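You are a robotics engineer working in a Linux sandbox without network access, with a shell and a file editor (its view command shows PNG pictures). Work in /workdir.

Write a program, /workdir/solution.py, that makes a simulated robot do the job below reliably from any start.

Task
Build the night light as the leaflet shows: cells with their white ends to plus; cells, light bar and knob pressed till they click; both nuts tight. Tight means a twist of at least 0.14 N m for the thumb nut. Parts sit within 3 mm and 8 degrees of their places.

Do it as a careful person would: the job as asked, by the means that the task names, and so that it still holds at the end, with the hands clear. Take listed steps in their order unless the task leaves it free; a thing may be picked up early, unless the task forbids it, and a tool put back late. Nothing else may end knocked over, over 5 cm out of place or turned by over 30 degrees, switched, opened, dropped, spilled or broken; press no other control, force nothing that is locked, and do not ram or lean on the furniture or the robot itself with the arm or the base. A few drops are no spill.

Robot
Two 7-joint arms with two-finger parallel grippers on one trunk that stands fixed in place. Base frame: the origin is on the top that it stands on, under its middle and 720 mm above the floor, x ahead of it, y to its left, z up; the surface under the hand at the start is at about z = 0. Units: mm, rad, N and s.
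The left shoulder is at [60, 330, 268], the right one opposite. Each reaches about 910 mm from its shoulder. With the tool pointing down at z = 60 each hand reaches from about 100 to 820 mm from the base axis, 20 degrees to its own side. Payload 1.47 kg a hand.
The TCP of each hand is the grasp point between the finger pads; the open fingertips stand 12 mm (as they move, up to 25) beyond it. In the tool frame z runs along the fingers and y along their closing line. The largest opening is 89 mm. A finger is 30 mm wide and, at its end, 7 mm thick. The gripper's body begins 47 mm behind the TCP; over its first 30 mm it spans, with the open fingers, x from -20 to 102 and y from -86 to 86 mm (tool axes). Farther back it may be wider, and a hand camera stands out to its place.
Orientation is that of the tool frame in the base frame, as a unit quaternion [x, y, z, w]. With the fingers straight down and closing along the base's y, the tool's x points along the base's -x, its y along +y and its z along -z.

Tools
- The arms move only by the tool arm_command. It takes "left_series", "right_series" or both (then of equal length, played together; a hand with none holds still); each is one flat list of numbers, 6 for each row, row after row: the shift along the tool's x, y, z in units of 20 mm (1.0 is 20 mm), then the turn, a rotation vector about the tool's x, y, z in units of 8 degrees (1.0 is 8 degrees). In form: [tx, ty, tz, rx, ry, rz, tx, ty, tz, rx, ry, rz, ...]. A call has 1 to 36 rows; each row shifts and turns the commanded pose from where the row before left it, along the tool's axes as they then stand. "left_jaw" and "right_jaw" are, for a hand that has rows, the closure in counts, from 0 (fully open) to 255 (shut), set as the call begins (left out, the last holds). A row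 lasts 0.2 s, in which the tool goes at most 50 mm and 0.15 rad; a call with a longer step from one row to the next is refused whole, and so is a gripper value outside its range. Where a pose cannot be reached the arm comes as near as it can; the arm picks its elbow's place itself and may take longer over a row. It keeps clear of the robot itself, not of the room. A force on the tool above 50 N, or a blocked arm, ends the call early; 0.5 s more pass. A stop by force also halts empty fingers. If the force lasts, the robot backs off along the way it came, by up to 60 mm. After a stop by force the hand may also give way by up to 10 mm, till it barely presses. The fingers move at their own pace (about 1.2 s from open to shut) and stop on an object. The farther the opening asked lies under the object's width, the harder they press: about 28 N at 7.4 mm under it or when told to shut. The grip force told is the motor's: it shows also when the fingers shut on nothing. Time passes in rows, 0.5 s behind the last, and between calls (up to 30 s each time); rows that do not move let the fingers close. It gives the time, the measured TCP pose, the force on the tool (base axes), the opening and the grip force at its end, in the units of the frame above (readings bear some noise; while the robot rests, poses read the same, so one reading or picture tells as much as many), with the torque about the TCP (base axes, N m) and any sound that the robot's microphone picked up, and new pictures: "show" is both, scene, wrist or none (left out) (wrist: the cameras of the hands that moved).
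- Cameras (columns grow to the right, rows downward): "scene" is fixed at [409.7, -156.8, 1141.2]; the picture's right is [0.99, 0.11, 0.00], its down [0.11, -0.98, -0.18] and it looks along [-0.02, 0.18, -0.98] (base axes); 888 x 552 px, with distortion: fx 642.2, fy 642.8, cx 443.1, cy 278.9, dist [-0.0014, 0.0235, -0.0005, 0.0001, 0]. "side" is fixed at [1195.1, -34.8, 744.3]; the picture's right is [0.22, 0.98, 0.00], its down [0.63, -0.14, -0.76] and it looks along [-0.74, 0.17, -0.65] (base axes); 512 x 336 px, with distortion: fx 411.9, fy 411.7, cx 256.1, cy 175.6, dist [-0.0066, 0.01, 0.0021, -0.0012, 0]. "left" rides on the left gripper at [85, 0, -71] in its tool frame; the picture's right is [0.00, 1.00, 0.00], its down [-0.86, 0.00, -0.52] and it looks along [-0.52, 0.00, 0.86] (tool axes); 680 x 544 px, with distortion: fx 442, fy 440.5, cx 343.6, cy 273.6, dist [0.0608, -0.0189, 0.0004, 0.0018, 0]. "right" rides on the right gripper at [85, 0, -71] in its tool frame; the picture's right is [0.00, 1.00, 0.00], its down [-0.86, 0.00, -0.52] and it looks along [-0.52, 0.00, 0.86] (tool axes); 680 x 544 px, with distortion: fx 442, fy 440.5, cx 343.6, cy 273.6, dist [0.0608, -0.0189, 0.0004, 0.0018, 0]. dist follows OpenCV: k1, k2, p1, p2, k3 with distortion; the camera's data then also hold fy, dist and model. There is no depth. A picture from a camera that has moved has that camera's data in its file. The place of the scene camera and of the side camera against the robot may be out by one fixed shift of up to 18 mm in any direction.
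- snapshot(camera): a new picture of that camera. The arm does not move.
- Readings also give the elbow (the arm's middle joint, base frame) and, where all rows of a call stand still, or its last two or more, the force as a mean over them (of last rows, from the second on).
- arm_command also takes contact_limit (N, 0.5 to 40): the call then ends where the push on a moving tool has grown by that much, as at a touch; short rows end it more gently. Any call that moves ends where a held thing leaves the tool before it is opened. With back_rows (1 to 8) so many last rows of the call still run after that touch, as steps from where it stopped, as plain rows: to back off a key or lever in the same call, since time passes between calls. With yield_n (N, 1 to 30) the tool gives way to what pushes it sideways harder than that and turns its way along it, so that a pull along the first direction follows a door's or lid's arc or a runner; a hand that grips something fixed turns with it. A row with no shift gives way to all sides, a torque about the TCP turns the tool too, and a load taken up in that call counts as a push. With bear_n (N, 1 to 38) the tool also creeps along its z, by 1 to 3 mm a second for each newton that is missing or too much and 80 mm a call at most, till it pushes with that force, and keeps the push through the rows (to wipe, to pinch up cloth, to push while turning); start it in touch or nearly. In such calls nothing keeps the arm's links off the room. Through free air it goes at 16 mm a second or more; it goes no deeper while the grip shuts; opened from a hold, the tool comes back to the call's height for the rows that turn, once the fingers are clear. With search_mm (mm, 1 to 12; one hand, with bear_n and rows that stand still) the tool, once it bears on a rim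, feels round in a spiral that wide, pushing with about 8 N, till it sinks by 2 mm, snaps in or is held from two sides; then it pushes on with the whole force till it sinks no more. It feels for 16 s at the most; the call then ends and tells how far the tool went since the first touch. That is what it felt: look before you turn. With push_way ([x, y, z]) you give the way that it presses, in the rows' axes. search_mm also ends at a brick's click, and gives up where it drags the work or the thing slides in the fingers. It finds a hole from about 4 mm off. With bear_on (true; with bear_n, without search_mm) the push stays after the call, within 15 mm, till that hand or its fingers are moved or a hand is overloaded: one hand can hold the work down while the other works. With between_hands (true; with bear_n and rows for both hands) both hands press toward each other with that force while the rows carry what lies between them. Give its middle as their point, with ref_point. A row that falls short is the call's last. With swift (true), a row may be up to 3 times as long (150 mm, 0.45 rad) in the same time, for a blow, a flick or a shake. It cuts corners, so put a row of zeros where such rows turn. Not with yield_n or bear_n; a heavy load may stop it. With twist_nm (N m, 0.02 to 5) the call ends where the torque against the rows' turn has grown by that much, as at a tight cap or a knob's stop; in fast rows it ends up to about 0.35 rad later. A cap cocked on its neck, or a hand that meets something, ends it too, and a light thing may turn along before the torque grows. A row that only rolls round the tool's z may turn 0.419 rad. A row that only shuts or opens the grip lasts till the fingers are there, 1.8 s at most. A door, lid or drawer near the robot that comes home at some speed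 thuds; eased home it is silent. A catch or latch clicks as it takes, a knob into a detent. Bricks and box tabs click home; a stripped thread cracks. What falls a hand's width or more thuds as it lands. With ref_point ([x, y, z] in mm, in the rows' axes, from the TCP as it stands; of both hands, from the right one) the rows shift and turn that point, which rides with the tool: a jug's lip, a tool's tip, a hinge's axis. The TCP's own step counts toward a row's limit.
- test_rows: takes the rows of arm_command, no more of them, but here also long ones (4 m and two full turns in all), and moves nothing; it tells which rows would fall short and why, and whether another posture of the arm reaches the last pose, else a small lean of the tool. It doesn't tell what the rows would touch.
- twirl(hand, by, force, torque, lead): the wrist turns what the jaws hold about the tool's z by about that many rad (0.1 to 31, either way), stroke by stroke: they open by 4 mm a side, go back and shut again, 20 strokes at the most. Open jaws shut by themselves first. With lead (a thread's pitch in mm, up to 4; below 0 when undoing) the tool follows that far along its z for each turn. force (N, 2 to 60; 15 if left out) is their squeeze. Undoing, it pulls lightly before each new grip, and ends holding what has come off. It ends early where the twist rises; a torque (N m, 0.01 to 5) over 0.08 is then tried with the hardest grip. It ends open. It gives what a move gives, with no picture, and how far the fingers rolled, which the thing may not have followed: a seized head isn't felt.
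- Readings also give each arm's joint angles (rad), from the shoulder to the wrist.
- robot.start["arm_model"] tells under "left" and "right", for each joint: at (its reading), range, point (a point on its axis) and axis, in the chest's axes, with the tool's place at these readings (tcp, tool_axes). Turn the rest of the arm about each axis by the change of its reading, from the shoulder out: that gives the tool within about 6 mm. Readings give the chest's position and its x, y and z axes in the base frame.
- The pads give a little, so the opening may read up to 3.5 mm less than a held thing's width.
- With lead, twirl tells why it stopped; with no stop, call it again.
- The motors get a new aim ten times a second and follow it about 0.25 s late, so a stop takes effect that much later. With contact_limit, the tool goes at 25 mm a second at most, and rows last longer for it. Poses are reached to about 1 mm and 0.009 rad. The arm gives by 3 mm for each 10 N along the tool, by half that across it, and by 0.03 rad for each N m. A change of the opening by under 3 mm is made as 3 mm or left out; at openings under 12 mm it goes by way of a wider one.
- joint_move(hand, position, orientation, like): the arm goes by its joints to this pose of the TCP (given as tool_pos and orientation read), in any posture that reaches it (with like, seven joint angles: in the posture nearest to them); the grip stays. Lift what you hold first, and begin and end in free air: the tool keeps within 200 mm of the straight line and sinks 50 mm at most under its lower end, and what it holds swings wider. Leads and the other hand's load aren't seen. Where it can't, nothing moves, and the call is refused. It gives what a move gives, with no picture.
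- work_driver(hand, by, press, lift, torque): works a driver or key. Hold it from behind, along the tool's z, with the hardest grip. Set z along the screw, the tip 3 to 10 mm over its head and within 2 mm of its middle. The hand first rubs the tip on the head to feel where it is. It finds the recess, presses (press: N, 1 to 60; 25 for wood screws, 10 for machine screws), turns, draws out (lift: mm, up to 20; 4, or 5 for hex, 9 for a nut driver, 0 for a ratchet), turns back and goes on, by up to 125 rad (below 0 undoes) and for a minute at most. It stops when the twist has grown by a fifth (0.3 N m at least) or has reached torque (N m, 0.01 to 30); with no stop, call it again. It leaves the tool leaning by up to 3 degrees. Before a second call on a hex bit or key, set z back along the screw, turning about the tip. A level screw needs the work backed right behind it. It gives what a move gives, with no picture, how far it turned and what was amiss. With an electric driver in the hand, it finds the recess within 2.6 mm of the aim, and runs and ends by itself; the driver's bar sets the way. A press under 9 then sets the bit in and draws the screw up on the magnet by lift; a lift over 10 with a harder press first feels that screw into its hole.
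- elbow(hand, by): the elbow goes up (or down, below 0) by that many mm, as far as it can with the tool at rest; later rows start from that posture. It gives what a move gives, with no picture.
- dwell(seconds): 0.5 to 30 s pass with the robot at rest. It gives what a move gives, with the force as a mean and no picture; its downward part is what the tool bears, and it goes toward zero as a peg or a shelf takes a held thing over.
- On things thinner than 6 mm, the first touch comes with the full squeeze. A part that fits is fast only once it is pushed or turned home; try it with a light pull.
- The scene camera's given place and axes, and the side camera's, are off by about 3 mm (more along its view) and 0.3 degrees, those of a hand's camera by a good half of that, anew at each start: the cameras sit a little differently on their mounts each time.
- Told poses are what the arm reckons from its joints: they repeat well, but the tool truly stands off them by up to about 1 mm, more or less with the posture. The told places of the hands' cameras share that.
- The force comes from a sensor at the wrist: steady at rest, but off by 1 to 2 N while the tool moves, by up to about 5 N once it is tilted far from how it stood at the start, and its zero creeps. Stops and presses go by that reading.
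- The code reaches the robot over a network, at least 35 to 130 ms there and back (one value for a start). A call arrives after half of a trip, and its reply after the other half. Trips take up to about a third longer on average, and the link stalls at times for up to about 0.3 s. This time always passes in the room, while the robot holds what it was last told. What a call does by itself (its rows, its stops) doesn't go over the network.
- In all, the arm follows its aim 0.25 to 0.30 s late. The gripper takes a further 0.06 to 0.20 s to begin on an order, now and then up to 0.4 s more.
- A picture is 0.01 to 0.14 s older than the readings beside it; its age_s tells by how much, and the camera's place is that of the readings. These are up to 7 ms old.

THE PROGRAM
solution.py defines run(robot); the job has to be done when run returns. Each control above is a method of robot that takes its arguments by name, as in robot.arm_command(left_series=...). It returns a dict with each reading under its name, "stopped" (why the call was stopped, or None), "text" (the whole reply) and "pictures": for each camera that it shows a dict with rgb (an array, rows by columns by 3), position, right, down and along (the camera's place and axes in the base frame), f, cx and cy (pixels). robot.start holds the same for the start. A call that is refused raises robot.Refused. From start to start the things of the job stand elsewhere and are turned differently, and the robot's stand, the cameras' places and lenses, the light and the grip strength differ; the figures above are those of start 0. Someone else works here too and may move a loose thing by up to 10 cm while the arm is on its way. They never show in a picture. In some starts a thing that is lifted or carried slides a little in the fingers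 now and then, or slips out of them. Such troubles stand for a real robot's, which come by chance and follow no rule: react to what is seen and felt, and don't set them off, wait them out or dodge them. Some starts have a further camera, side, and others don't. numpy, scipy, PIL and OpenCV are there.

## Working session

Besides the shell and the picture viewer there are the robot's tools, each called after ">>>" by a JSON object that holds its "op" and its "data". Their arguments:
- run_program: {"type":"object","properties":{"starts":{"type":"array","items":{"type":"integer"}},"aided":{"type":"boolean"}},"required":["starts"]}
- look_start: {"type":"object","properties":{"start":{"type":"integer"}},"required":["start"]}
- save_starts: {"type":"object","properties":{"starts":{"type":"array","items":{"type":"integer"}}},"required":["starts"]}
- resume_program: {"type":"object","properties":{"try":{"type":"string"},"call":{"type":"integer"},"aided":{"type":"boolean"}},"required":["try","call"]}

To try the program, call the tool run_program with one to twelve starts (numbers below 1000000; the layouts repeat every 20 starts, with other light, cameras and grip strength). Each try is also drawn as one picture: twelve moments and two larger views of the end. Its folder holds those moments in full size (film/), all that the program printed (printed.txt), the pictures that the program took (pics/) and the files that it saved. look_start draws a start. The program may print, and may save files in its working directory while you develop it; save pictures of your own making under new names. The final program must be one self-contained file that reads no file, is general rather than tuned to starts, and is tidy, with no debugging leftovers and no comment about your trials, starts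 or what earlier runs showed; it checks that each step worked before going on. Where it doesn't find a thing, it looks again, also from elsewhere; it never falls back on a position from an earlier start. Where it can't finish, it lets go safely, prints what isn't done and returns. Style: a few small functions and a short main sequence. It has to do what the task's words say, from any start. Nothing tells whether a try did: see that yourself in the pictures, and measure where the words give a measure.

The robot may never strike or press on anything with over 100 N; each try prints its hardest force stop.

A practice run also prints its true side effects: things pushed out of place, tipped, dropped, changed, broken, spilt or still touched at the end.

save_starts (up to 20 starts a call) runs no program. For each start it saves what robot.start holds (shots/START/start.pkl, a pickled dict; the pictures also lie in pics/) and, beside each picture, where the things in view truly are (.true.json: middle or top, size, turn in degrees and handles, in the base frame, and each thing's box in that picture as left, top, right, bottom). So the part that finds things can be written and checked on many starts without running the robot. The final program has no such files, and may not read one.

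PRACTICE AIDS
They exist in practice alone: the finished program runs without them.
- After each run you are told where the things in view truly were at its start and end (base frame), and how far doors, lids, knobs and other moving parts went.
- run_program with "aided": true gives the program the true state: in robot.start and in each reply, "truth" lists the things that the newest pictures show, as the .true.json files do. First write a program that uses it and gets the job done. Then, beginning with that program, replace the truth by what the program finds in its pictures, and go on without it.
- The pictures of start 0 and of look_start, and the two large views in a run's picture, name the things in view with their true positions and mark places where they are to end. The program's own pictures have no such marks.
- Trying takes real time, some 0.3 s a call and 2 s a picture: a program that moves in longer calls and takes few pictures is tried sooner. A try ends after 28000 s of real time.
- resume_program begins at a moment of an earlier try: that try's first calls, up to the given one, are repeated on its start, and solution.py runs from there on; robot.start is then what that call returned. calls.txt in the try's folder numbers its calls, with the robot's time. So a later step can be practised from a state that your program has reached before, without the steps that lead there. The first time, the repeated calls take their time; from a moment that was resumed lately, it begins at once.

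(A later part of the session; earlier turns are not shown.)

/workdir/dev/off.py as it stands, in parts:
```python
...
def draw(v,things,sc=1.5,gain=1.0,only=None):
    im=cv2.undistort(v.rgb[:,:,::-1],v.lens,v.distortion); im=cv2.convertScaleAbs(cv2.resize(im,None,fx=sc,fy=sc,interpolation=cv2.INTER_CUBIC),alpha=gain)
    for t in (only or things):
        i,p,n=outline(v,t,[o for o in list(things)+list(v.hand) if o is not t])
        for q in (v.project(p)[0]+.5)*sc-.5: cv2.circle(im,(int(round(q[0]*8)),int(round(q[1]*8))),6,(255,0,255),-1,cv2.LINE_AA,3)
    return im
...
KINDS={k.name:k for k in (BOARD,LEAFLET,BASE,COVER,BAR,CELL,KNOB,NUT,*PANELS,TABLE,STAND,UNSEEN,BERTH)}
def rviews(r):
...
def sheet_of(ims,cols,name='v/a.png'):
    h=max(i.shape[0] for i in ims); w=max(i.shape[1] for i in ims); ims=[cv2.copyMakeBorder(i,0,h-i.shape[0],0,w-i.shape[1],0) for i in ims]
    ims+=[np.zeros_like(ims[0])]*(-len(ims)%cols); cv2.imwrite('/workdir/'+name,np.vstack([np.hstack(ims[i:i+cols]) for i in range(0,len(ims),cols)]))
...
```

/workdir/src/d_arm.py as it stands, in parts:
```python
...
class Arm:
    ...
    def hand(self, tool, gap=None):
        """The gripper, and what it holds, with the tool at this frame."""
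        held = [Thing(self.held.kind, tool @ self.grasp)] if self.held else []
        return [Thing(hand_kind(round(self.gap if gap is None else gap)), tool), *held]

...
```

>>> {"op": "run_program", "data": {"starts": [59,56,61,44,45], "aided": true}}

```text
start 59: the program ran to its end; ended at 1437 s after 857 calls; force stops 0; side effects: none; picture: runs/014_start59/film.png
truly, at the start (base frame, mm): slotted cover middle [382.0, 75.0, 29.0], turned 67.0 degrees; forest panel middle [580.0, 305.0, 38.0], turned 90.0 degrees; mountain panel middle [495.0, 305.0, 52.0], turned 90.0 degrees; sun panel middle [408.0, 305.0, 68.0], turned 90.0 degrees; battery cell middle [536.0, -238.0, 7.0], turned -1.0 degrees; battery cell middle [356.0, -122.0, 17.0], turned 80.0 degrees; light bar middle [584.0, -152.0, 20.0], turned -25.0 degrees; thumb nut middle [440.0, -145.0, 29.0], turned 90.0 degrees; thumb nut middle [440.0, -80.0, 29.0], turned 90.0 degrees; dimmer knob middle [640.0, -56.0, 18.0], turned -38.0 degrees; night light base middle [520.0, 100.0, 39.0], turned 90.0 degrees; night light kit board middle [490.0, 100.0, 14.0], turned 90.0 degrees; night light leaflet middle [190.0, 43.0, 133.0], turned 86.0 degrees
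truly, at the end (base frame, mm): slotted cover middle [489.0, 93.0, 39.0], turned 87.0 degrees; forest panel middle [504.0, 92.0, 77.0], turned 87.0 degrees; mountain panel middle [489.0, 93.0, 91.0], turned 87.0 degrees; sun panel middle [323.0, 306.0, 11.0], turned 89.0 degrees; battery cell middle [488.0, 63.0, 31.0], turned 87.0 degrees; battery cell middle [491.0, 122.0, 31.0], turned 87.0 degrees; light bar middle [490.0, 93.0, 40.0], turned 87.0 degrees; thumb nut middle [494.0, 177.0, 68.0], turned -162.0 degrees; thumb nut middle [486.0, 9.0, 67.0], turned 131.0 degrees; dimmer knob middle [538.0, 90.0, 31.0], turned -62.0 degrees
the sun panel does not go in
the sun panel was not found
the sun panel was not found
the sun panel was not found
the sun panel was not found
not done: sun panel

start 56: the program ran to its end; ended at 1466 s after 877 calls; force stops 0; side effects: none; picture: runs/014_start56/film.png
truly, at the start (base frame, mm): slotted cover middle [325.0, 99.0, 29.0], turned -126.0 degrees; forest panel middle [661.0, 124.0, 38.0], turned 45.0 degrees; mountain panel middle [601.0, 184.0, 52.0], turned 45.0 degrees; sun panel middle [540.0, 245.0, 68.0], turned 45.0 degrees; battery cell middle [193.0, -170.0, 7.0], turned -106.0 degrees; battery cell middle [610.0, 95.0, 17.0], turned -48.0 degrees; light bar middle [342.0, -199.0, 20.0], turned -112.0 degrees; thumb nut middle [244.0, -95.0, 29.0], turned 45.0 degrees; thumb nut middle [290.0, -49.0, 29.0], turned 45.0 degrees; dimmer knob middle [276.0, -122.0, 18.0], turned 124.0 degrees; night light leaflet middle [279.0, 298.0, 133.0], turned 46.0 degrees
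truly, at the end (base frame, mm): slotted cover middle [447.0, 41.0, 39.0], turned -135.0 degrees; forest panel middle [458.0, 31.0, 77.0], turned 45.0 degrees; mountain panel middle [447.0, 41.0, 91.0], turned 46.0 degrees; sun panel middle [437.0, 51.0, 108.0], turned 45.0 degrees; battery cell middle [427.0, 20.0, 31.0], turned 45.0 degrees; battery cell middle [468.0, 62.0, 31.0], turned 45.0 degrees; light bar middle [448.0, 41.0, 40.0], turned 45.0 degrees; thumb nut middle [389.0, -19.0, 68.0], turned 117.0 degrees; thumb nut middle [507.0, 101.0, 68.0], turned 23.0 degrees; dimmer knob middle [482.0, 7.0, 31.0], turned 92.0 degrees; night light leaflet middle [279.0, 298.0, 133.0], turned 46.0 degrees
the light bar is not where it was
the thumb nut does not go in
the knob slipped out of the fingers
the knob does not go in
the knob slipped out of the fingers
the base was not found

start 61: the program ran to its end; ended at 921 s after 511 calls; force stops 0; side effects: none; picture: runs/014_start61/film.png
truly, at the start (base frame, mm): slotted cover middle [413.0, 87.0, 29.0], turned -100.0 degrees; forest panel middle [580.0, 305.0, 38.0], turned 90.0 degrees; mountain panel middle [495.0, 305.0, 52.0], turned 90.0 degrees; sun panel middle [408.0, 305.0, 68.0], turned 90.0 degrees; battery cell middle [477.0, -242.0, 7.0], turned 126.0 degrees; battery cell middle [529.0, -143.0, 17.0], turned 178.0 degrees; light bar middle [551.0, -51.0, 21.0], turned 162.0 degrees; thumb nut middle [440.0, -145.0, 29.0], turned 90.0 degrees; thumb nut middle [440.0, -80.0, 29.0], turned 90.0 degrees; dimmer knob middle [331.0, -103.0, 18.0], turned 8.0 degrees; night light base middle [520.0, 100.0, 39.0], turned 90.0 degrees; night light kit board middle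 [490.0, 100.0, 14.0], turned 90.0 degrees; night light leaflet middle [172.0, -12.0, 133.0], turned 94.0 degrees
truly, at the end (base frame, mm): slotted cover middle [492.0, 98.0, 39.0], turned -89.0 degrees; forest panel middle [580.0, 305.0, 38.0], turned 90.0 degrees; mountain panel middle [495.0, 305.0, 52.0], turned 90.0 degrees; sun panel middle [410.0, 305.0, 68.0], turned 90.0 degrees; battery cell middle [493.0, 68.0, 31.0], turned 90.0 degrees; battery cell middle [492.0, 127.0, 31.0], turned 91.0 degrees; light bar middle [493.0, 98.0, 40.0], turned -89.0 degrees; thumb nut middle [494.0, 14.0, 67.0], turned -42.0 degrees; thumb nut middle [492.0, 182.0, 68.0], turned 133.0 degrees; dimmer knob middle [541.0, 98.0, 31.0], turned 68.0 degrees; night light base middle [511.0, 98.0, 39.0], turned 91.0 degrees; night light kit board middle [490.0, 100.0, 14.0], turned 90.0 degrees
the knob is not where it was
CRASH )
                                  ~^^^^^^^^^
  File "solution.py", line 1199, in install
    bench.locate(bench.built[0])
    ~~~~~~~~~~~~^^^^^^^^^^^^^^^^
  File "solution.py", line 893, in locate
    raise Trouble(f"the {thing.kind.name} was not found")
<run_path>.Trouble: the base was not found

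start 44: the program ran to its end; ended at 337 s after 179 calls; force stops 0; side effects: none; picture: runs/014_start44/film.png
truly, at the start (base frame, mm): slotted cover middle [347.0, 105.0, 29.0], turned -138.0 degrees; forest panel middle [626.0, 88.0, 38.0], turned 45.0 degrees; mountain panel middle [566.0, 148.0, 52.0], turned 45.0 degrees; sun panel middle [505.0, 210.0, 68.0], turned 45.0 degrees; battery cell middle [167.0, -295.0, 7.0], turned 137.0 degrees; battery cell middle [167.0, -179.0, 14.0], turned -131.0 degrees; light bar middle [373.0, -149.0, 18.0], turned -57.0 degrees; thumb nut middle [209.0, -131.0, 29.0], turned 45.0 degrees; thumb nut middle [255.0, -85.0, 29.0], turned 45.0 degrees; dimmer knob middle [246.0, 17.0, 18.0], turned 43.0 degrees; night light leaflet middle [271.0, 297.0, 133.0], turned 46.0 degrees; night light kit board middle [417.0, 7.0, 14.0], turned 45.0 degrees; night light base middle [438.0, -14.0, 39.0], turned 45.0 degrees
truly, at the end (base frame, mm): slotted cover middle [347.0, 105.0, 29.0], turned -138.0 degrees; forest panel middle [626.0, 88.0, 38.0], turned 45.0 degrees; mountain panel middle [566.0, 148.0, 52.0], turned 45.0 degrees; sun panel middle [505.0, 210.0, 68.0], turned 45.0 degrees; battery cell middle [167.0, -295.0, 7.0], turned 137.0 degrees; battery cell middle [447.0, 20.0, 31.0], turned 45.0 degrees; light bar middle [373.0, -149.0, 18.0], turned -57.0 degrees; thumb nut middle [209.0, -131.0, 29.0], turned 45.0 degrees; thumb nut middle [255.0, -85.0, 29.0], turned 45.0 degrees; dimmer knob middle [246.0, 17.0, 18.0], turned 43.0 degrees; night light leaflet middle [273.0, 299.0, 133.0], turned 46.0 degrees
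the arm was stopped on its way
the cell was not caught
the arm fell short
no clear way was found
the arm fell short
not done: cell

start 45: the program ran to its end; ended at 1118 s after 671 calls; force stops 0; side effects: none; picture: runs/014_start45/film.png
truly, at the start (base frame, mm): slotted cover middle [367.0, 35.0, 29.0], turned 106.0 degrees; forest panel middle [580.0, 205.0, 38.0], turned 90.0 degrees; mountain panel middle [495.0, 205.0, 52.0], turned 90.0 degrees; sun panel middle [410.0, 205.0, 68.0], turned 90.0 degrees; battery cell middle [527.0, -338.0, 7.0], turned -25.0 degrees; battery cell middle [380.0, -164.0, 17.0], turned -35.0 degrees; light bar middle [535.0, -162.0, 19.0], turned -169.0 degrees; thumb nut middle [440.0, -245.0, 29.0], turned 90.0 degrees; thumb nut middle [440.0, -180.0, 29.0], turned 90.0 degrees; dimmer knob middle [663.0, -213.0, 11.0], turned -98.0 degrees; night light leaflet middle [181.0, -31.0, 133.0], turned 94.0 degrees; night light kit board middle [490.0, 0.0, 14.0], turned 90.0 degrees; night light base middle [520.0, 0.0, 39.0], turned 90.0 degrees
truly, at the end (base frame, mm): slotted cover middle [492.0, -6.0, 39.0], turned 89.0 degrees; forest panel middle [580.0, 205.0, 38.0], turned 90.0 degrees; mountain panel middle [495.0, 205.0, 52.0], turned 90.0 degrees; sun panel middle [410.0, 205.0, 68.0], turned 90.0 degrees; battery cell middle [493.0, -36.0, 31.0], turned 89.0 degrees; battery cell middle [494.0, 23.0, 31.0], turned 88.0 degrees; light bar middle [493.0, -6.0, 40.0], turned 89.0 degrees; thumb nut middle [491.0, -90.0, 68.0], turned 132.0 degrees; thumb nut middle [495.0, 78.0, 69.0], turned -90.0 degrees; dimmer knob middle [394.0, 5.0, 18.0], turned -48.0 degrees; night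 light base middle [511.0, -6.0, 39.0], turned 89.0 degrees; night light kit board middle [490.0, 0.0, 14.0], turned 90.0 degrees
the light bar was not caught
the light bar was not caught
the light bar was not caught
the knob does not go in
the knob does not go in
CRASH )
                                  ~^^^^^^^^^
  File "solution.py", line 1199, in install
    bench.locate(bench.built[0])
    ~~~~~~~~~~~~^^^^^^^^^^^^^^^^
  File "solution.py", line 893, in locate
    raise Trouble(f"the {thing.kind.name} was not found")
<run_path>.Trouble: the base was not found
```

```bash
cd /workdir && sed -n '/DONE cover/,/DONE thumb/p' runs/014_start59/log.txt | grep -v '   go \|reach err\|refit board\|detour' | cut -d' ' -f2- | cut -c1-170 | head -60
```

```text
308s === DONE cover
315s   refit thumb nut n2 0.59 [439.5 -80.5 27.5] yaw 6.2 lean 0.1 | d [-0.5 -0.5 -1.5] yaw 90 tilt 0
315s seat? thumb nut inf miss [-60.8 -96.8 -35.5]
315s plan thumb nut direct 0.0 right gap 35 grip [0.0 0.0 30.3] z [0.00 -0.00 -1.00] tool z [-0.00 0.00 -1.00]
328s    touch False r [440.3 -79.8 51.2] gap 35.2 F [-0.1 0.1 -0.3] Mz -0.01
334s picked thumb nut last look 0.58 [439.7 -80.0 27.6] yaw 132.2 lean 0.1 in tool [-0.5 -0.0 23.6] gap 21.6 F [-0.1 0.1 -0.7]
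336s   held 0.53 in tool [-0.1 0.1 23.3] turn [0.0 -0.3 -0.0] [468.9 48.4 104.5] yaw 44.6 lean 0.3 | d [-0.1 -0.6 -0.5] yaw 108 tilt 0
336s   refit base n1 0.87 [518.9 98.7 37.1] yaw 89.9 lean 0.0 | d [-0.1 -2.3 -1.9] yaw 90 tilt 0
337s   held 0.50 in tool [0.2 -0.0 23.1] turn [-0.0 -0.6 -0.0] [500.8 15.2 86.2] yaw 44.8 lean 0.5 | d [0.8 0.2 -0.8] yaw 108 tilt 0
337s   refit base n2 0.84 [518.8 99.3 37.1] yaw 89.9 lean 0.0 | d [-0.2 -1.7 -1.9] yaw 90 tilt 0
341s     >> stopped in row 7 (right hand): the force on the tool changed by as much as was asked; the commanded pose now lies on the row's line, as far along as the tool 
341s    touch True r [499.9 15.1 92.0] gap 21.6 F [-0.2 0.2 0.4] Mz -0.01
344s released
349s   refit base n2 0.67 [518.6 98.7 37.6] yaw 89.4 lean 0.0 | d [-0.4 -0.3 -1.4] yaw 90 tilt 0
349s   refit thumb nut n2 0.62 [500.1 15.2 68.6] yaw 98.6 lean 0.0 | d [0.1 0.2 -1.4] yaw 110 tilt 0
349s seat? thumb nut 4.9 miss [0.4 0.3 4.9]
357s    touch False r [500.0 15.2 91.2] gap 31.6 F [-0.1 -0.1 -0.1] Mz -0.01
359s    roll -2.68 False yaw 2.67 j1 0.2 j7 -1.80 links 45 r [499.8 15.3 90.7] gap 31.6 F [-0.2 0.0 0.0] Mz -0.01
362s    push 6 r [499.8 15.2 90.8] gap 21.6 F [0.0 -0.1 4.8] Mz -0.02
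364s    push 14 r [499.7 15.2 90.7] gap 21.6 F [-1.1 -0.4 13.6] Mz -0.04
375s    roll 4.00 False yaw -1.33 j1 0.8 j7 1.91 links 45 r [499.8 14.5 88.2] gap 20.7 F [0.1 0.0 9.5] Mz 0.01
377s    push 0 r [499.7 14.4 88.2] gap 20.7 F [1.6 1.6 2.0] Mz 0.0
380s    roll -3.91 False yaw 2.58 j1 0.3 j7 -1.73 links 45 r [499.0 13.9 86.6] gap 32.0 F [-0.1 -0.1 -0.2] Mz -0.01
383s    push 6 r [499.3 13.8 87.0] gap 21.6 F [0.4 1.2 5.7] Mz -0.03
385s    push 14 r [499.3 13.8 86.9] gap 21.6 F [-0.6 -1.2 11.9] Mz -0.04
396s    roll 4.00 False yaw -1.42 j1 0.9 j7 1.97 links 45 r [498.9 14.7 85.2] gap 20.7 F [-0.1 0.9 7.7] Mz 0.01
398s    push 0 r [498.9 14.7 85.2] gap 20.7 F [1.5 1.7 1.4] Mz 0.0
401s    roll -3.97 False yaw 2.56 j1 0.3 j7 -1.70 links 45 r [497.6 14.1 83.4] gap 32.0 F [-0.3 -0.2 -0.4] Mz -0.01
404s    push 6 r [497.9 14.2 84.3] gap 21.6 F [-1.7 -1.3 6.9] Mz -0.01
406s    push 14 r [497.8 14.2 84.2] gap 21.6 F [-0.5 0.3 12.7] Mz -0.03
413s     >> stopped in row 25 (right hand): the torque grew by the amount asked; the commanded pose is now the measured one
413s    roll 4.00 True yaw -0.22 j1 0.7 j7 0.86 links 45 r [498.5 13.4 83.2] gap 21.6 F [-0.2 0.1 0.6] Mz -0.03
415s    push 14 r [498.5 13.3 83.1] gap 21.6 F [-1.7 -0.7 13.1] Mz -0.04
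417s    push 22 r [498.5 13.3 83.0] gap 21.6 F [-2.1 -1.4 22.4] Mz -0.02
418s     >> stopped in row 3 (right hand): the torque grew by the amount asked; the commanded pose is now the measured one
418s    roll 0.80 True yaw -0.24 j1 0.7 j7 0.88 links 45 r [498.1 13.1 83.2] gap 21.6 F [-1.1 -0.7 1.2] Mz -0.05
419s    push 0 r [498.2 13.2 83.2] gap 21.6 F [-1.1 -0.9 0.7] Mz -0.04
428s   refit base n2 0.67 [516.6 96.5 38.0] yaw 89.2 lean 0.0 | d [-1.4 -0.5 -1.0] yaw 89 tilt 0
428s   refit thumb nut n2 0.63 [497.8 13.3 66.7] yaw -141.4 lean 0.1 | d [-0.2 -0.7 -1.3] yaw -131 tilt 0
428s seat? thumb nut 2.7 miss [0.5 0.5 2.7]
437s    touch False r [497.9 14.0 89.4] gap 32.5 F [0.3 -0.1 0.0] Mz -0.01
439s    roll -2.67 False yaw 2.66 j1 0.2 j7 -1.81 links 45 r [498.4 12.8 89.5] gap 32.5 F [0.4 0.1 -0.1] Mz -0.02
441s    push 6 r [497.9 13.6 88.7] gap 21.2 F [-0.3 -0.2 4.6] Mz 0.01
443s    push 14 r [497.9 13.4 88.5] gap 21.2 F [-2.2 -1.2 13.3] Mz 0.01
450s    roll 4.00 False yaw -1.34 j1 0.9 j7 1.92 links 45 r [497.7 13.6 86.9] gap 20.7 F [1.4 2.1 8.0] Mz 0.02
452s    push 0 r [497.9 13.7 86.9] gap 20.7 F [-0.9 -0.5 2.8] Mz 0.02
456s    roll -3.92 False yaw 2.58 j1 0.3 j7 -1.73 links 45 r [497.7 13.0 85.4] gap 32.0 F [0.3 -0.1 -0.3] Mz -0.01
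459s    push 6 r [497.4 13.7 85.6] gap 21.6 F [-0.6 -0.1 4.7] Mz -0.02
461s    push 14 r [497.3 13.7 85.4] gap 21.6 F [0.9 0.0 12.5] Mz -0.04
472s    roll 4.00 False yaw -1.42 j1 0.9 j7 1.99 links 45 r [496.9 12.2 83.3] gap 20.7 F [0.6 -0.4 9.8] Mz 0.01
474s    push 0 r [496.9 12.4 83.4] gap 20.7 F [0.8 -1.5 2.4] Mz -0.01
477s    roll -3.98 False yaw 2.57 j1 0.3 j7 -1.71 links 45 r [496.8 12.3 82.5] gap 32.0 F [0.1 -0.3 0.0] Mz -0.01
480s    push 6 r [497.0 12.5 83.0] gap 21.6 F [-0.8 -0.6 6.4] Mz -0.01
482s    push 14 r [496.9 12.5 83.0] gap 21.6 F [0.1 -1.2 13.6] Mz -0.01
483s     >> stopped in row 2 (right hand): the torque grew by the amount asked; the commanded pose is now the measured one
483s    roll 4.00 True yaw 2.53 j1 0.3 j7 -1.68 links 45 r [496.8 12.5 83.0] gap 21.6 F [0.2 -0.2 1.0] Mz -0.02
485s    push 14 r [496.7 12.5 83.0] gap 21.6 F [-0.3 0.1 11.8] Mz -0.03
486s    push 22 r [496.7 12.5 82.9] gap 21.6 F [-0.8 -1.9 22.6] Mz 0.0
487s     >> stopped in row 3 (right hand): the torque grew by the amount asked; the commanded pose is now the measured one
487s    roll 0.80 True yaw 2.52 j1 0.3 j7 -1.66 links 45 r [496.3 12.4 82.8] gap 21.6 F [-0.3 -0.3 1.3] Mz -0.03
```

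View /workdir/runs/014_start56/film.png

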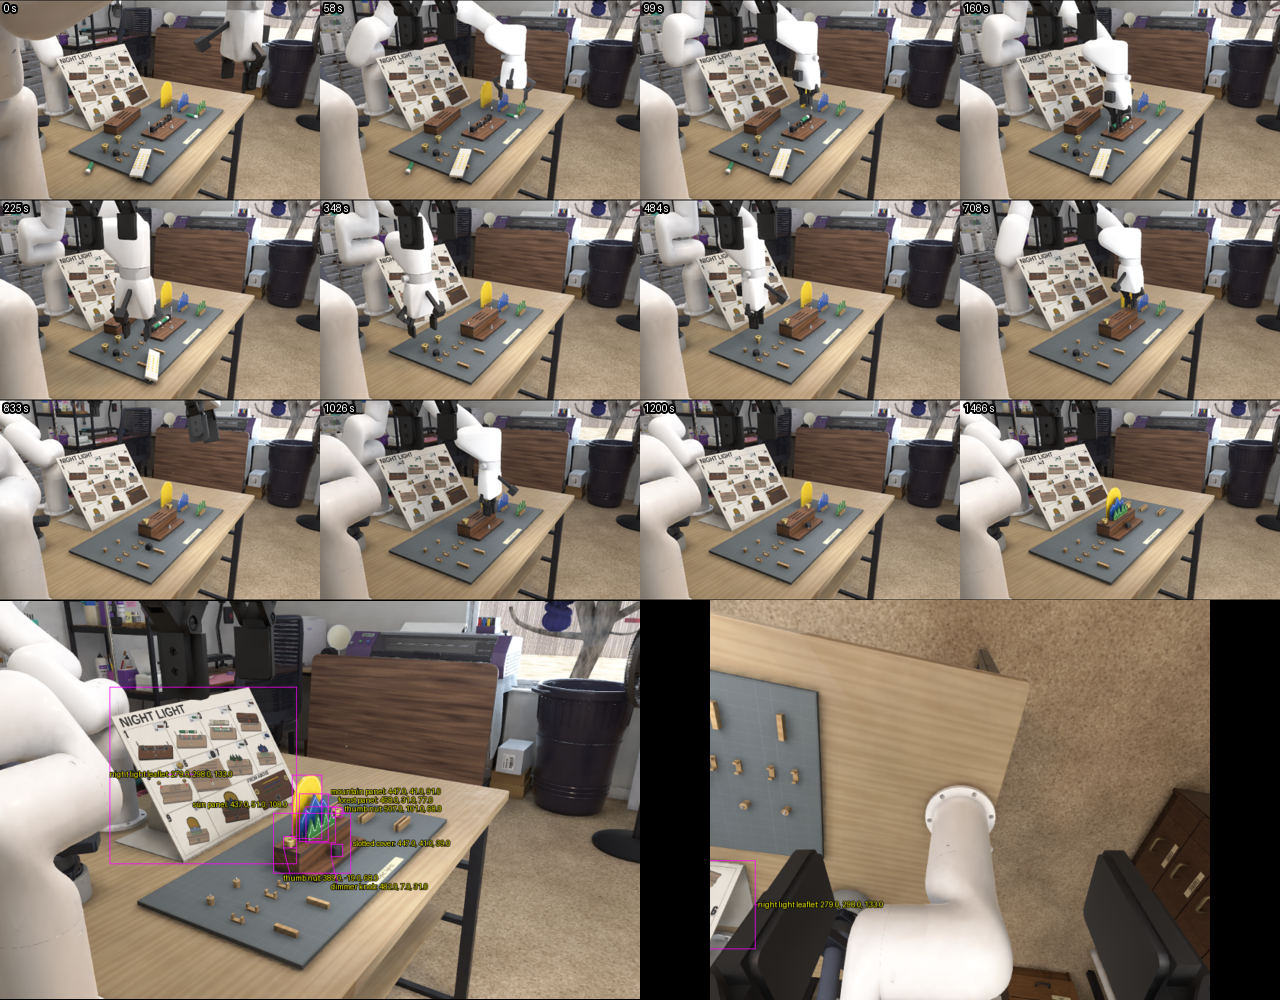

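```bash
cd /workdir && f(){ grep -v '   go \|reach err\|refit board\|detour\|>> stopped in row.*force on the tool changed\|released' | cut -d' ' -f2- | cut -c1-150; }; awk '/DONE thumb/{n++} n>=2' runs/014_start56/log.txt | f | head -48; echo ======; awk '/DONE thumb/{n++} n>=2' runs/014_start61/log.txt | f | head -14
```

```text
773s === DONE thumb nut (8 cpu)
782s   refit knob n2 0.87 [276.0 -121.5 17.0] yaw -82.6 lean 0.5 | d [0.0 0.5 -1.0] yaw 124 tilt 0
782s seat? knob inf miss [-207.9 -122.5 -15.6]
782s plan knob direct 0.9 left gap 34 grip [4.0 0.0 30.3] z [0.00 -0.00 -1.00] tool z [-0.00 0.01 -1.00]
795s    touch False l [273.6 -118.6 38.9] gap 35.2 F [0.0 0.4 0.1] Mz -0.01
800s picked knob last look 0.76 [275.9 -121.4 17.1] yaw 115.8 lean 0.6 in tool [-3.8 0.0 21.9] gap 21.2 F [0.1 0.0 -0.1]
804s     >> stopped (left hand): the held thing left the tool; the commanded pose is now the measured one
804s !!! TROUBLE the knob slipped out of the fingers
810s   refit knob n2 0.08 [386.2 -75.2 16.3] yaw -119.6 lean 1.5 | d [3.2 38.8 -4.7] yaw 159 tilt 93
810s   refit base n2 0.61 [464.2 24.0 39.4] yaw 44.7 lean 0.0 | d [-0.8 0.0 0.4] yaw 45 tilt 0
817s   refit base n2 0.80 [464.6 24.1 39.2] yaw 44.8 lean 0.0 | d [-0.4 0.1 0.2] yaw 45 tilt 0
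817s   refit knob n2 0.08 [384.1 -70.0 16.8] yaw -118.8 lean 0.6 | d [1.1 44.0 -4.2] yaw 159 tilt 93
817s search knob 0.31 [382.9 -112.1 24.3] yaw 88.4 lean 32.9 | d [-0.1 1.9 3.3] yaw 159 tilt 93
844s search knob 0.55 [375.6 -9.2 19.4] yaw 132.4 lean 90.0 | d [-7.4 104.8 -1.6] yaw 159 tilt 93
852s   refit base n2 0.60 [463.8 24.9 40.0] yaw 44.7 lean 0.0 | d [-1.2 0.9 1.0] yaw 45 tilt 0
852s   refit knob n2 0.04 [375.8 -9.1 20.2] yaw -47.6 lean 34.4 | d [-7.2 104.9 -0.8] yaw 159 tilt 93
858s   refit knob n2 0.71 [383.0 -114.6 19.6] yaw -125.2 lean 83.9 | d [0.0 -0.6 -1.4] yaw 159 tilt 93
868s   refit knob n4 0.68 [383.3 -114.3 20.4] yaw 54.1 lean 94.8 | d [0.3 -0.3 -0.6] yaw 159 tilt 93
868s seat? knob inf miss [-101.6 -117.9 -12.7]
868s plan knob direct inf 
878s    touch False l [376.5 -113.4 41.9] gap 27.5 F [0.1 -0.1 -0.1] Mz -0.01
882s picked knob last look 0.60 [382.9 -114.3 20.5] yaw -126.1 lean 94.8 in tool [8.5 -0.0 20.6] gap 21.6 F [0.0 0.0 -0.2]
893s    touch True l [326.3 32.6 37.9] gap 21.6 F [-0.6 0.0 0.6] Mz -0.02
907s   refit knob n2 0.35 [333.2 46.7 26.4] yaw 57.7 lean 14.8 | d [0.2 6.7 8.4] yaw 111 tilt 0
907s search knob 0.86 [332.8 40.5 17.1] yaw 4.3 lean 0.9 | d [-0.2 0.5 -0.9] yaw 111 tilt 0
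915s   refit knob n2 0.86 [332.9 40.1 17.2] yaw 3.3 lean 0.4 | d [-0.1 0.1 -0.8] yaw 111 tilt 0
915s seat? knob inf miss [-152.0 36.5 -16.0]
915s plan knob direct 0.8 left gap 34 grip [8.0 0.0 30.3] z [0.00 -0.00 -1.00] tool z [-0.00 0.01 -1.00]
924s    touch False l [340.4 36.9 39.3] gap 34.3 F [0.1 0.1 0.3] Mz 0.0
929s picked knob last look 0.82 [332.9 40.2 17.1] yaw 114.4 lean 0.4 in tool [-8.1 -0.0 22.2] gap 21.2 F [0.2 -0.1 -0.1]
933s   held 0.65 in tool [-7.6 -0.0 22.2] turn [-0.0 0.0 0.0] [453.5 -28.8 74.3] yaw -45.1 lean 0.2 | d [0.5 0.2 -0.7] yaw 87 tilt 0
933s   refit base n1 0.72 [462.1 27.4 40.0] yaw 44.7 lean 0.0 | d [-2.9 3.4 1.0] yaw 45 tilt 0
935s   held 0.16 in tool [-7.3 -0.0 22.0] turn [-0.0 0.0 0.0] [483.6 5.1 56.1] yaw -45.3 lean 0.1 | d [0.6 0.1 -0.9] yaw 87 tilt 0
935s   refit base n2 0.64 [462.0 27.6 40.0] yaw 44.7 lean 0.0 | d [-3.0 3.6 1.0] yaw 45 tilt 0
938s    touch True l [488.5 0.9 62.0] gap 21.2 F [0.0 -0.1 0.6] Mz -0.01
939s    push 4 l [488.2 1.0 62.0] gap 21.2 F [0.1 0.3 3.4] Mz -0.01
940s    touch True l [488.0 1.0 62.0] gap 21.2 F [0.1 -0.3 0.7] Mz -0.01
942s    push 4 l [487.2 1.4 61.8] gap 21.2 F [0.5 0.5 3.6] Mz -0.01
943s    touch True l [486.9 1.5 61.8] gap 21.2 F [-0.3 0.2 1.0] Mz 0.0
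944s    push 4 l [486.7 1.9 61.9] gap 21.2 F [0.2 -0.7 3.2] Mz -0.01
948s   held 0.23 in tool [-7.1 -0.0 21.9] turn [-0.0 0.1 0.0] [483.2 6.3 56.5] yaw -45.3 lean 0.1 | d [1.2 0.3 -0.5] yaw 87 tilt 1
948s   refit base n2 0.59 [461.9 27.7 39.9] yaw 44.7 lean 0.0 | d [-3.1 3.7 0.9] yaw 45 tilt 0
951s    touch True l [488.8 0.9 61.6] gap 21.2 F [0.1 0.0 0.7] Mz 0.0
952s    push 4 l [488.9 0.8 61.6] gap 21.2 F [0.3 0.4 3.3] Mz 0.0
953s    touch True l [488.8 0.9 61.6] gap 21.2 F [0.0 0.1 0.8] Mz 0.0
954s    push 4 l [487.8 1.1 61.8] gap 21.2 F [0.5 -1.1 2.7] Mz 0.0
955s    touch True l [487.6 1.1 61.8] gap 21.2 F [0.2 0.0 0.5] Mz 0.0
956s    push 4 l [487.0 1.6 61.7] gap 21.2 F [0.0 -0.5 3.1] Mz 0.0
======
692s === DONE thumb nut (6 cpu)
701s   refit knob n2 0.77 [330.7 -102.7 16.5] yaw -0.8 lean 2.3 | d [-0.3 0.3 -1.5] yaw 8 tilt 0
701s seat? knob inf miss [-213.7 -200.0 -15.7]
701s plan knob direct 0.7 left gap 34 grip [4.0 0.0 30.3] z [0.00 -0.00 -1.00] tool z [-0.03 -0.03 -1.00]
711s    touch False l [333.8 -105.4 38.9] gap 32.4 F [-0.2 -0.3 -0.2] Mz 0.0
716s picked knob last look 0.81 [330.8 -102.5 16.6] yaw -132.8 lean 2.3 in tool [-4.2 0.0 22.3] gap 21.2 F [-0.1 -0.2 -0.3]
720s   held 0.74 in tool [-3.8 -0.0 22.0] turn [-0.0 0.0 0.0] [545.2 52.8 73.8] yaw -0.2 lean 0.1 | d [0.2 -0.2 -1.2] yaw 66 tilt 2
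720s   refit base n1 0.72 [510.1 97.9 39.1] yaw 89.7 lean 0.0 | d [-4.9 0.9 0.1] yaw 90 tilt 0
722s   held 0.23 in tool [-3.4 -0.1 21.9] turn [-0.0 0.0 0.0] [540.5 98.0 55.3] yaw -0.2 lean 0.1 | d [0.5 0.0 -0.7] yaw 66 tilt 2
722s   refit base n2 0.63 [509.6 97.7 38.8] yaw 89.8 lean 0.0 | d [-5.4 0.7 -0.2] yaw 90 tilt 0
725s    touch True l [543.3 97.1 61.6] gap 21.2 F [0.3 -0.1 0.8] Mz 0.0
726s    push 4 l [543.2 97.3 61.6] gap 21.2 F [-0.3 -0.5 3.9] Mz 0.0
727s    touch True l [543.0 97.6 61.6] gap 21.2 F [0.0 -0.2 0.9] Mz 0.0
728s    push 4 l [542.1 97.7 61.5] gap 21.2 F [0.0 0.0 3.6] Mz 0.0
```

```bash
cd /workdir && cat > dev/r5.py <<'E'
from off import *
r=sys.argv[1]; vs=rviews(r); calls=[int(c) for c in sys.argv[3:]]; kind=[k for n,k in KINDS.items() if sys.argv[2] in n][0]
ims=[]
for c in calls:
    i=int(np.argmin([abs(v.call-c) for v in vs])); v=vs[i]; T=vs[min(i+1,len(vs)-1)].things
    ims.append(draw(v,T,1.3,1.3,only=[t for t in T+v.hand[1:] if t.kind is kind or t in v.hand]))
sheet_of(ims,2)
E
grep 'refit base' runs/014_start61/log.txt | sed -n '18,34p' | cut -c1-130; python dev/r5.py 014_start61 base $(grep '72[02]s   refit base' runs/014_start61/log.txt | cut -d' ' -f1 | tr -d '#')
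```

```text
#192 335s   refit base n2 0.55 [519.9 101.3 38.5] yaw 89.9 lean 0.0 | d [-0.1 0.3 -0.5] yaw 90 tilt 0
#210 366s   refit base n1 0.86 [519.5 100.1 38.5] yaw 90.1 lean 0.0 | d [-0.5 -0.9 -0.5] yaw 90 tilt 0
#212 368s   refit base n2 0.92 [519.4 100.1 38.6] yaw 90.1 lean 0.0 | d [-0.6 -0.9 -0.4] yaw 90 tilt 0
#220 380s   refit base n2 0.75 [519.1 98.9 38.8] yaw 89.6 lean 0.0 | d [0.1 -0.1 -0.2] yaw 90 tilt 0
#254 459s   refit base n2 0.72 [518.3 96.1 39.1] yaw 88.8 lean 0.0 | d [0.3 0.1 0.1] yaw 89 tilt 0
#288 543s   refit base n2 0.70 [517.1 95.4 39.5] yaw 88.5 lean 0.0 | d [-0.9 -0.6 0.5] yaw 88 tilt 0
#309 580s   refit base n1 0.83 [517.4 95.1 39.3] yaw 88.5 lean 0.0 | d [-0.6 -0.9 0.3] yaw 88 tilt 0
#311 582s   refit base n2 0.75 [517.4 95.4 39.2] yaw 88.6 lean 0.0 | d [-0.6 -0.6 0.2] yaw 88 tilt 0
#319 593s   refit base n2 0.68 [516.3 95.9 39.2] yaw 89.3 lean 0.0 | d [-0.7 -0.1 0.2] yaw 89 tilt 0
#360 692s   refit base n2 0.69 [514.3 97.3 39.1] yaw 89.9 lean 0.0 | d [-0.7 0.3 0.1] yaw 90 tilt 0
#377 720s   refit base n1 0.72 [510.1 97.9 39.1] yaw 89.7 lean 0.0 | d [-4.9 0.9 0.1] yaw 90 tilt 0
#379 722s   refit base n2 0.63 [509.6 97.7 38.8] yaw 89.8 lean 0.0 | d [-5.4 0.7 -0.2] yaw 90 tilt 0
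#389 734s   refit base n2 0.67 [509.6 97.6 38.5] yaw 89.7 lean 0.0 | d [-5.4 0.6 -0.5] yaw 90 tilt 0
#402 749s   refit base n2 0.73 [509.7 97.5 38.3] yaw 89.7 lean 0.0 | d [-5.3 0.5 -0.7] yaw 90 tilt 0
#415 765s   refit base n2 0.47 [509.7 97.7 38.2] yaw 89.7 lean 0.0 | d [-4.3 -0.3 -0.8] yaw 90 tilt 0
#425 777s   refit base n2 0.47 [509.7 97.5 38.3] yaw 89.7 lean 0.0 | d [-4.3 -0.5 -0.7] yaw 90 tilt 0
#435 789s   refit base n2 0.47 [509.7 97.7 38.2] yaw 89.7 lean 0.0 | d [-4.3 -0.3 -0.8] yaw 90 tilt 0
```

View /workdir/v/a.png

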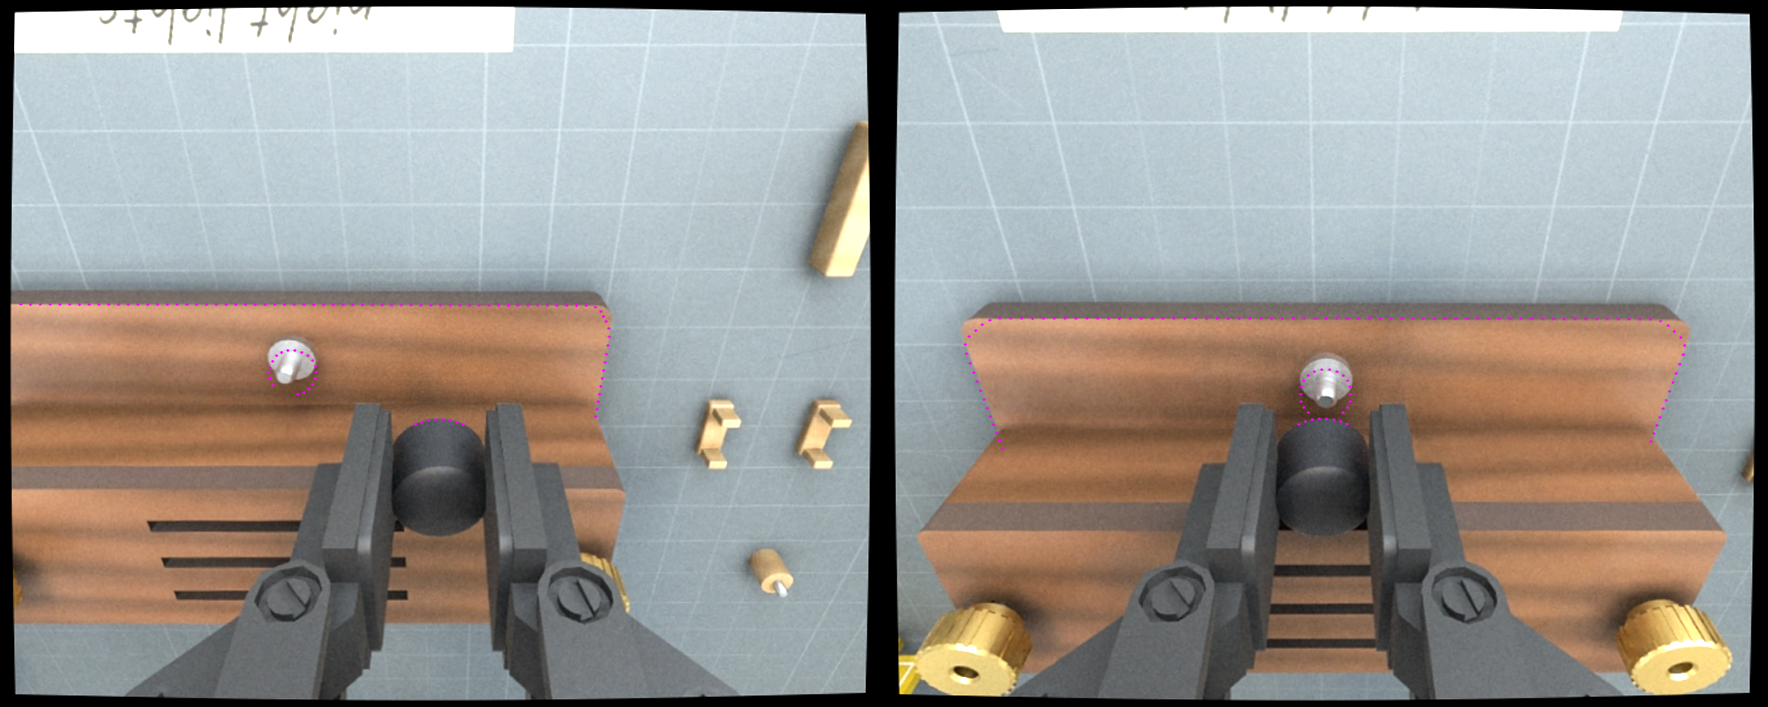

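```bash
cd /workdir && f(){ grep -v '   go \|reach err\|refit board\|detour\|>> stopped in row.*force on the tool changed\|released' | cut -d' ' -f2- | cut -c1-150; }; awk '/DONE knob/{n++} n>=1' runs/014_start59/log.txt | f | grep -v 'push\|seat?.*inf' | head -52; echo =====; grep -A4 'knob [0-9.]* miss' runs/014_start59/log.txt | head -1; awk '/seat\? knob [0-9]/{n++} n>=1' runs/014_start59/log.txt | grep 'push\|snap\|touch\|seat' | head -12 | cut -c1-100
```

```text
768s === DONE knob (20 cpu)
782s   refit forest panel n2 0.64 [579.6 305.6 37.9] yaw 89.9 lean 0.1 | d [-0.4 0.6 -0.1] yaw 90 tilt 0
782s plan forest panel direct 0.6 left gap 17 grip [-0.0 -0.0 42.9] z [0.00 0.00 -1.00] tool z [0.00 0.00 -1.00]
790s    touch False l [579.2 305.8 52.7] gap 16.8 F [0.1 0.0 -0.2] Mz 0.01
795s picked forest panel last look 0.94 [579.3 305.7 37.9] yaw 89.9 lean 0.0 in tool [0.1 0.0 14.8] gap 4.1 F [0.2 0.3 -0.4]
798s   held 0.90 in tool [0.1 0.2 14.9] turn [0.1 0.0 0.0] [460.4 93.0 117.6] yaw 89.0 lean 0.6 | d [-0.6 1.0 0.6] yaw 89 tilt 0
798s   refit cover n1 0.79 [490.5 94.5 39.2] yaw 88.9 lean 0.4 | d [-0.5 0.5 0.2] yaw 89 tilt 0
800s   held 0.90 in tool [0.2 0.3 14.9] turn [0.1 0.0 0.0] [505.5 93.7 98.9] yaw 89.0 lean 0.6 | d [-0.5 0.7 -0.1] yaw 89 tilt 0
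800s   refit cover n2 0.88 [490.8 94.7 38.5] yaw 88.6 lean 0.3 | d [-0.2 0.7 -0.5] yaw 89 tilt 0
804s    touch True l [506.5 94.4 92.5] gap 4.1 F [-0.2 0.2 0.8] Mz 0.01
813s   refit base n2 0.49 [508.3 94.4 37.1] yaw 89.5 lean 0.1 | d [-1.7 0.4 -1.9] yaw 89 tilt 0
813s   refit forest panel n2 0.64 [506.2 94.3 77.7] yaw 88.3 lean 0.6 | d [-0.8 0.3 0.7] yaw 88 tilt 0
813s seat? forest panel 0.2 miss [1.3 0.7 0.2]
813s === DONE forest panel
820s   refit mountain panel n2 0.88 [494.4 305.3 51.7] yaw 89.9 lean 0.2 | d [-0.6 0.3 -0.3] yaw 90 tilt 0
820s plan mountain panel direct 0.5 left gap 17 grip [-0.0 -0.0 85.9] z [0.00 0.00 -1.00] tool z [-0.00 0.00 -1.00]
828s    touch False l [494.4 305.5 95.5] gap 16.8 F [-0.2 0.0 -0.1] Mz 0.01
833s picked mountain panel last look 0.94 [494.2 305.2 51.7] yaw 90.0 lean 0.3 in tool [0.5 -0.0 43.8] gap 4.1 F [-0.4 0.2 -0.1]
836s   held 0.91 in tool [0.1 0.0 43.5] turn [0.0 0.1 0.0] [444.5 94.1 130.5] yaw 90.0 lean 0.4 | d [-0.5 0.1 0.5] yaw 90 tilt 0
836s   refit cover n1 0.72 [491.1 94.5 38.6] yaw 88.6 lean 0.2 | d [-0.9 0.5 -0.4] yaw 88 tilt 0
838s   held 0.93 in tool [0.2 0.1 43.2] turn [0.0 0.1 0.1] [490.4 94.4 112.2] yaw 88.6 lean 0.3 | d [-0.6 0.4 0.2] yaw 89 tilt 0
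838s   refit cover n2 0.70 [491.3 94.6 38.3] yaw 88.5 lean 0.5 | d [-0.7 0.6 -0.7] yaw 88 tilt 0
845s    touch True l [491.6 95.1 135.1] gap 4.1 F [0.1 0.0 1.2] Mz 0.01
853s   refit base n2 0.59 [507.4 94.5 37.1] yaw 88.7 lean 0.8 | d [-2.6 0.5 -1.9] yaw 89 tilt 0
853s   refit mountain panel n2 0.85 [492.2 94.9 91.8] yaw 88.3 lean 0.5 | d [0.2 -0.1 0.8] yaw 89 tilt 0
853s plan mountain panel direct 0.5 left gap 17 grip [-0.0 -0.0 85.9] z [0.00 0.00 -1.00] tool z [0.01 -0.00 -1.00]
862s    touch False l [491.6 94.5 136.2] gap 16.8 F [0.2 0.0 0.0] Mz 0.01
867s picked mountain panel last look 0.92 [492.1 94.1 91.8] yaw 88.4 lean 0.3 in tool [0.4 -0.0 44.3] gap 4.1 F [0.0 -0.1 -0.6]
869s   held 0.92 in tool [-0.4 0.1 44.3] turn [0.1 0.1 0.1] [443.1 95.3 129.4] yaw 89.0 lean 0.2 | d [0.1 0.3 0.4] yaw 89 tilt 0
869s   refit cover n1 0.90 [491.5 94.7 38.4] yaw 88.4 lean 0.4 | d [-0.5 -0.3 -0.6] yaw 88 tilt 0
871s   held 0.93 in tool [-0.4 0.1 44.3] turn [0.1 0.1 0.1] [490.5 94.5 111.7] yaw 88.3 lean 0.3 | d [-0.5 0.5 0.7] yaw 88 tilt 0
871s   refit cover n2 0.65 [491.7 95.1 38.0] yaw 88.4 lean 0.4 | d [-0.3 0.1 -1.0] yaw 88 tilt 0
877s    touch True l [491.5 94.6 136.2] gap 4.1 F [-0.2 -0.2 1.1] Mz 0.02
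885s   refit base n2 0.58 [507.6 94.7 36.7] yaw 88.7 lean 0.8 | d [-2.4 0.7 -2.3] yaw 89 tilt 0
885s   refit mountain panel n2 0.87 [492.1 95.1 91.7] yaw 88.1 lean 0.3 | d [0.1 0.1 0.7] yaw 88 tilt 0
885s plan mountain panel direct 0.5 left gap 17 grip [-0.0 -0.0 85.9] z [0.00 0.00 -1.00] tool z [0.00 -0.00 -1.00]
895s    touch False l [491.2 94.3 135.3] gap 16.8 F [0.0 0.3 0.2] Mz 0.01
900s picked mountain panel last look 0.90 [491.9 94.4 91.7] yaw 88.2 lean 0.2 in tool [-0.1 0.0 43.5] gap 4.1 F [-0.1 0.0 -0.3]
902s   held 0.92 in tool [-0.6 0.0 43.4] turn [0.1 0.1 0.0] [443.5 95.4 129.7] yaw 88.8 lean 0.2 | d [-0.5 0.4 0.7] yaw 89 tilt 1
902s   refit cover n1 0.91 [491.7 94.8 38.0] yaw 88.1 lean 0.4 | d [-0.3 -0.2 -1.0] yaw 88 tilt 0
904s   held 0.93 in tool [-0.6 0.1 43.3] turn [0.1 0.1 0.0] [491.2 94.7 111.8] yaw 88.2 lean 0.2 | d [-0.8 0.7 0.8] yaw 88 tilt 1
904s   refit cover n2 0.66 [491.8 95.1 37.7] yaw 88.2 lean 0.4 | d [-0.2 0.1 -1.3] yaw 88 tilt 0
907s    touch True l [491.6 93.8 135.4] gap 4.1 F [0.3 0.7 0.7] Mz 0.02
915s   refit base n2 0.53 [508.4 94.6 36.6] yaw 89.3 lean 0.8 | d [-1.6 0.6 -2.4] yaw 89 tilt 0
915s   refit mountain panel n2 0.87 [491.7 94.7 92.0] yaw 87.9 lean 0.3 | d [-0.3 0.7 1.0] yaw 88 tilt 0
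915s seat? mountain panel 1.6 miss [2.3 0.9 1.6]
915s === DONE mountain panel
925s   refit sun panel n2 0.69 [410.8 302.8 67.8] yaw 89.2 lean 1.6 | d [0.8 -2.2 -0.2] yaw 90 tilt 0
925s plan sun panel direct 0.6 left gap 17 grip [-0.0 -0.0 115.9] z [0.00 0.00 -1.00] tool z [0.03 -0.00 -1.00]
940s    touch False l [409.2 302.9 124.9] gap 16.8 F [-0.3 0.1 0.1] Mz 0.0
945s picked sun panel last look 0.74 [411.0 302.7 67.8] yaw 88.9 lean 1.5 in tool [-0.3 0.0 57.1] gap 4.1 F [-0.2 -0.1 -0.7]
949s   held 0.79 in tool [-0.8 -0.1 57.1] turn [-0.2 0.2 -0.0] [429.3 95.5 146.0] yaw 89.6 lean 0.1 | d [-0.7 -2.5 4.0] yaw 90 tilt 1
=====
```

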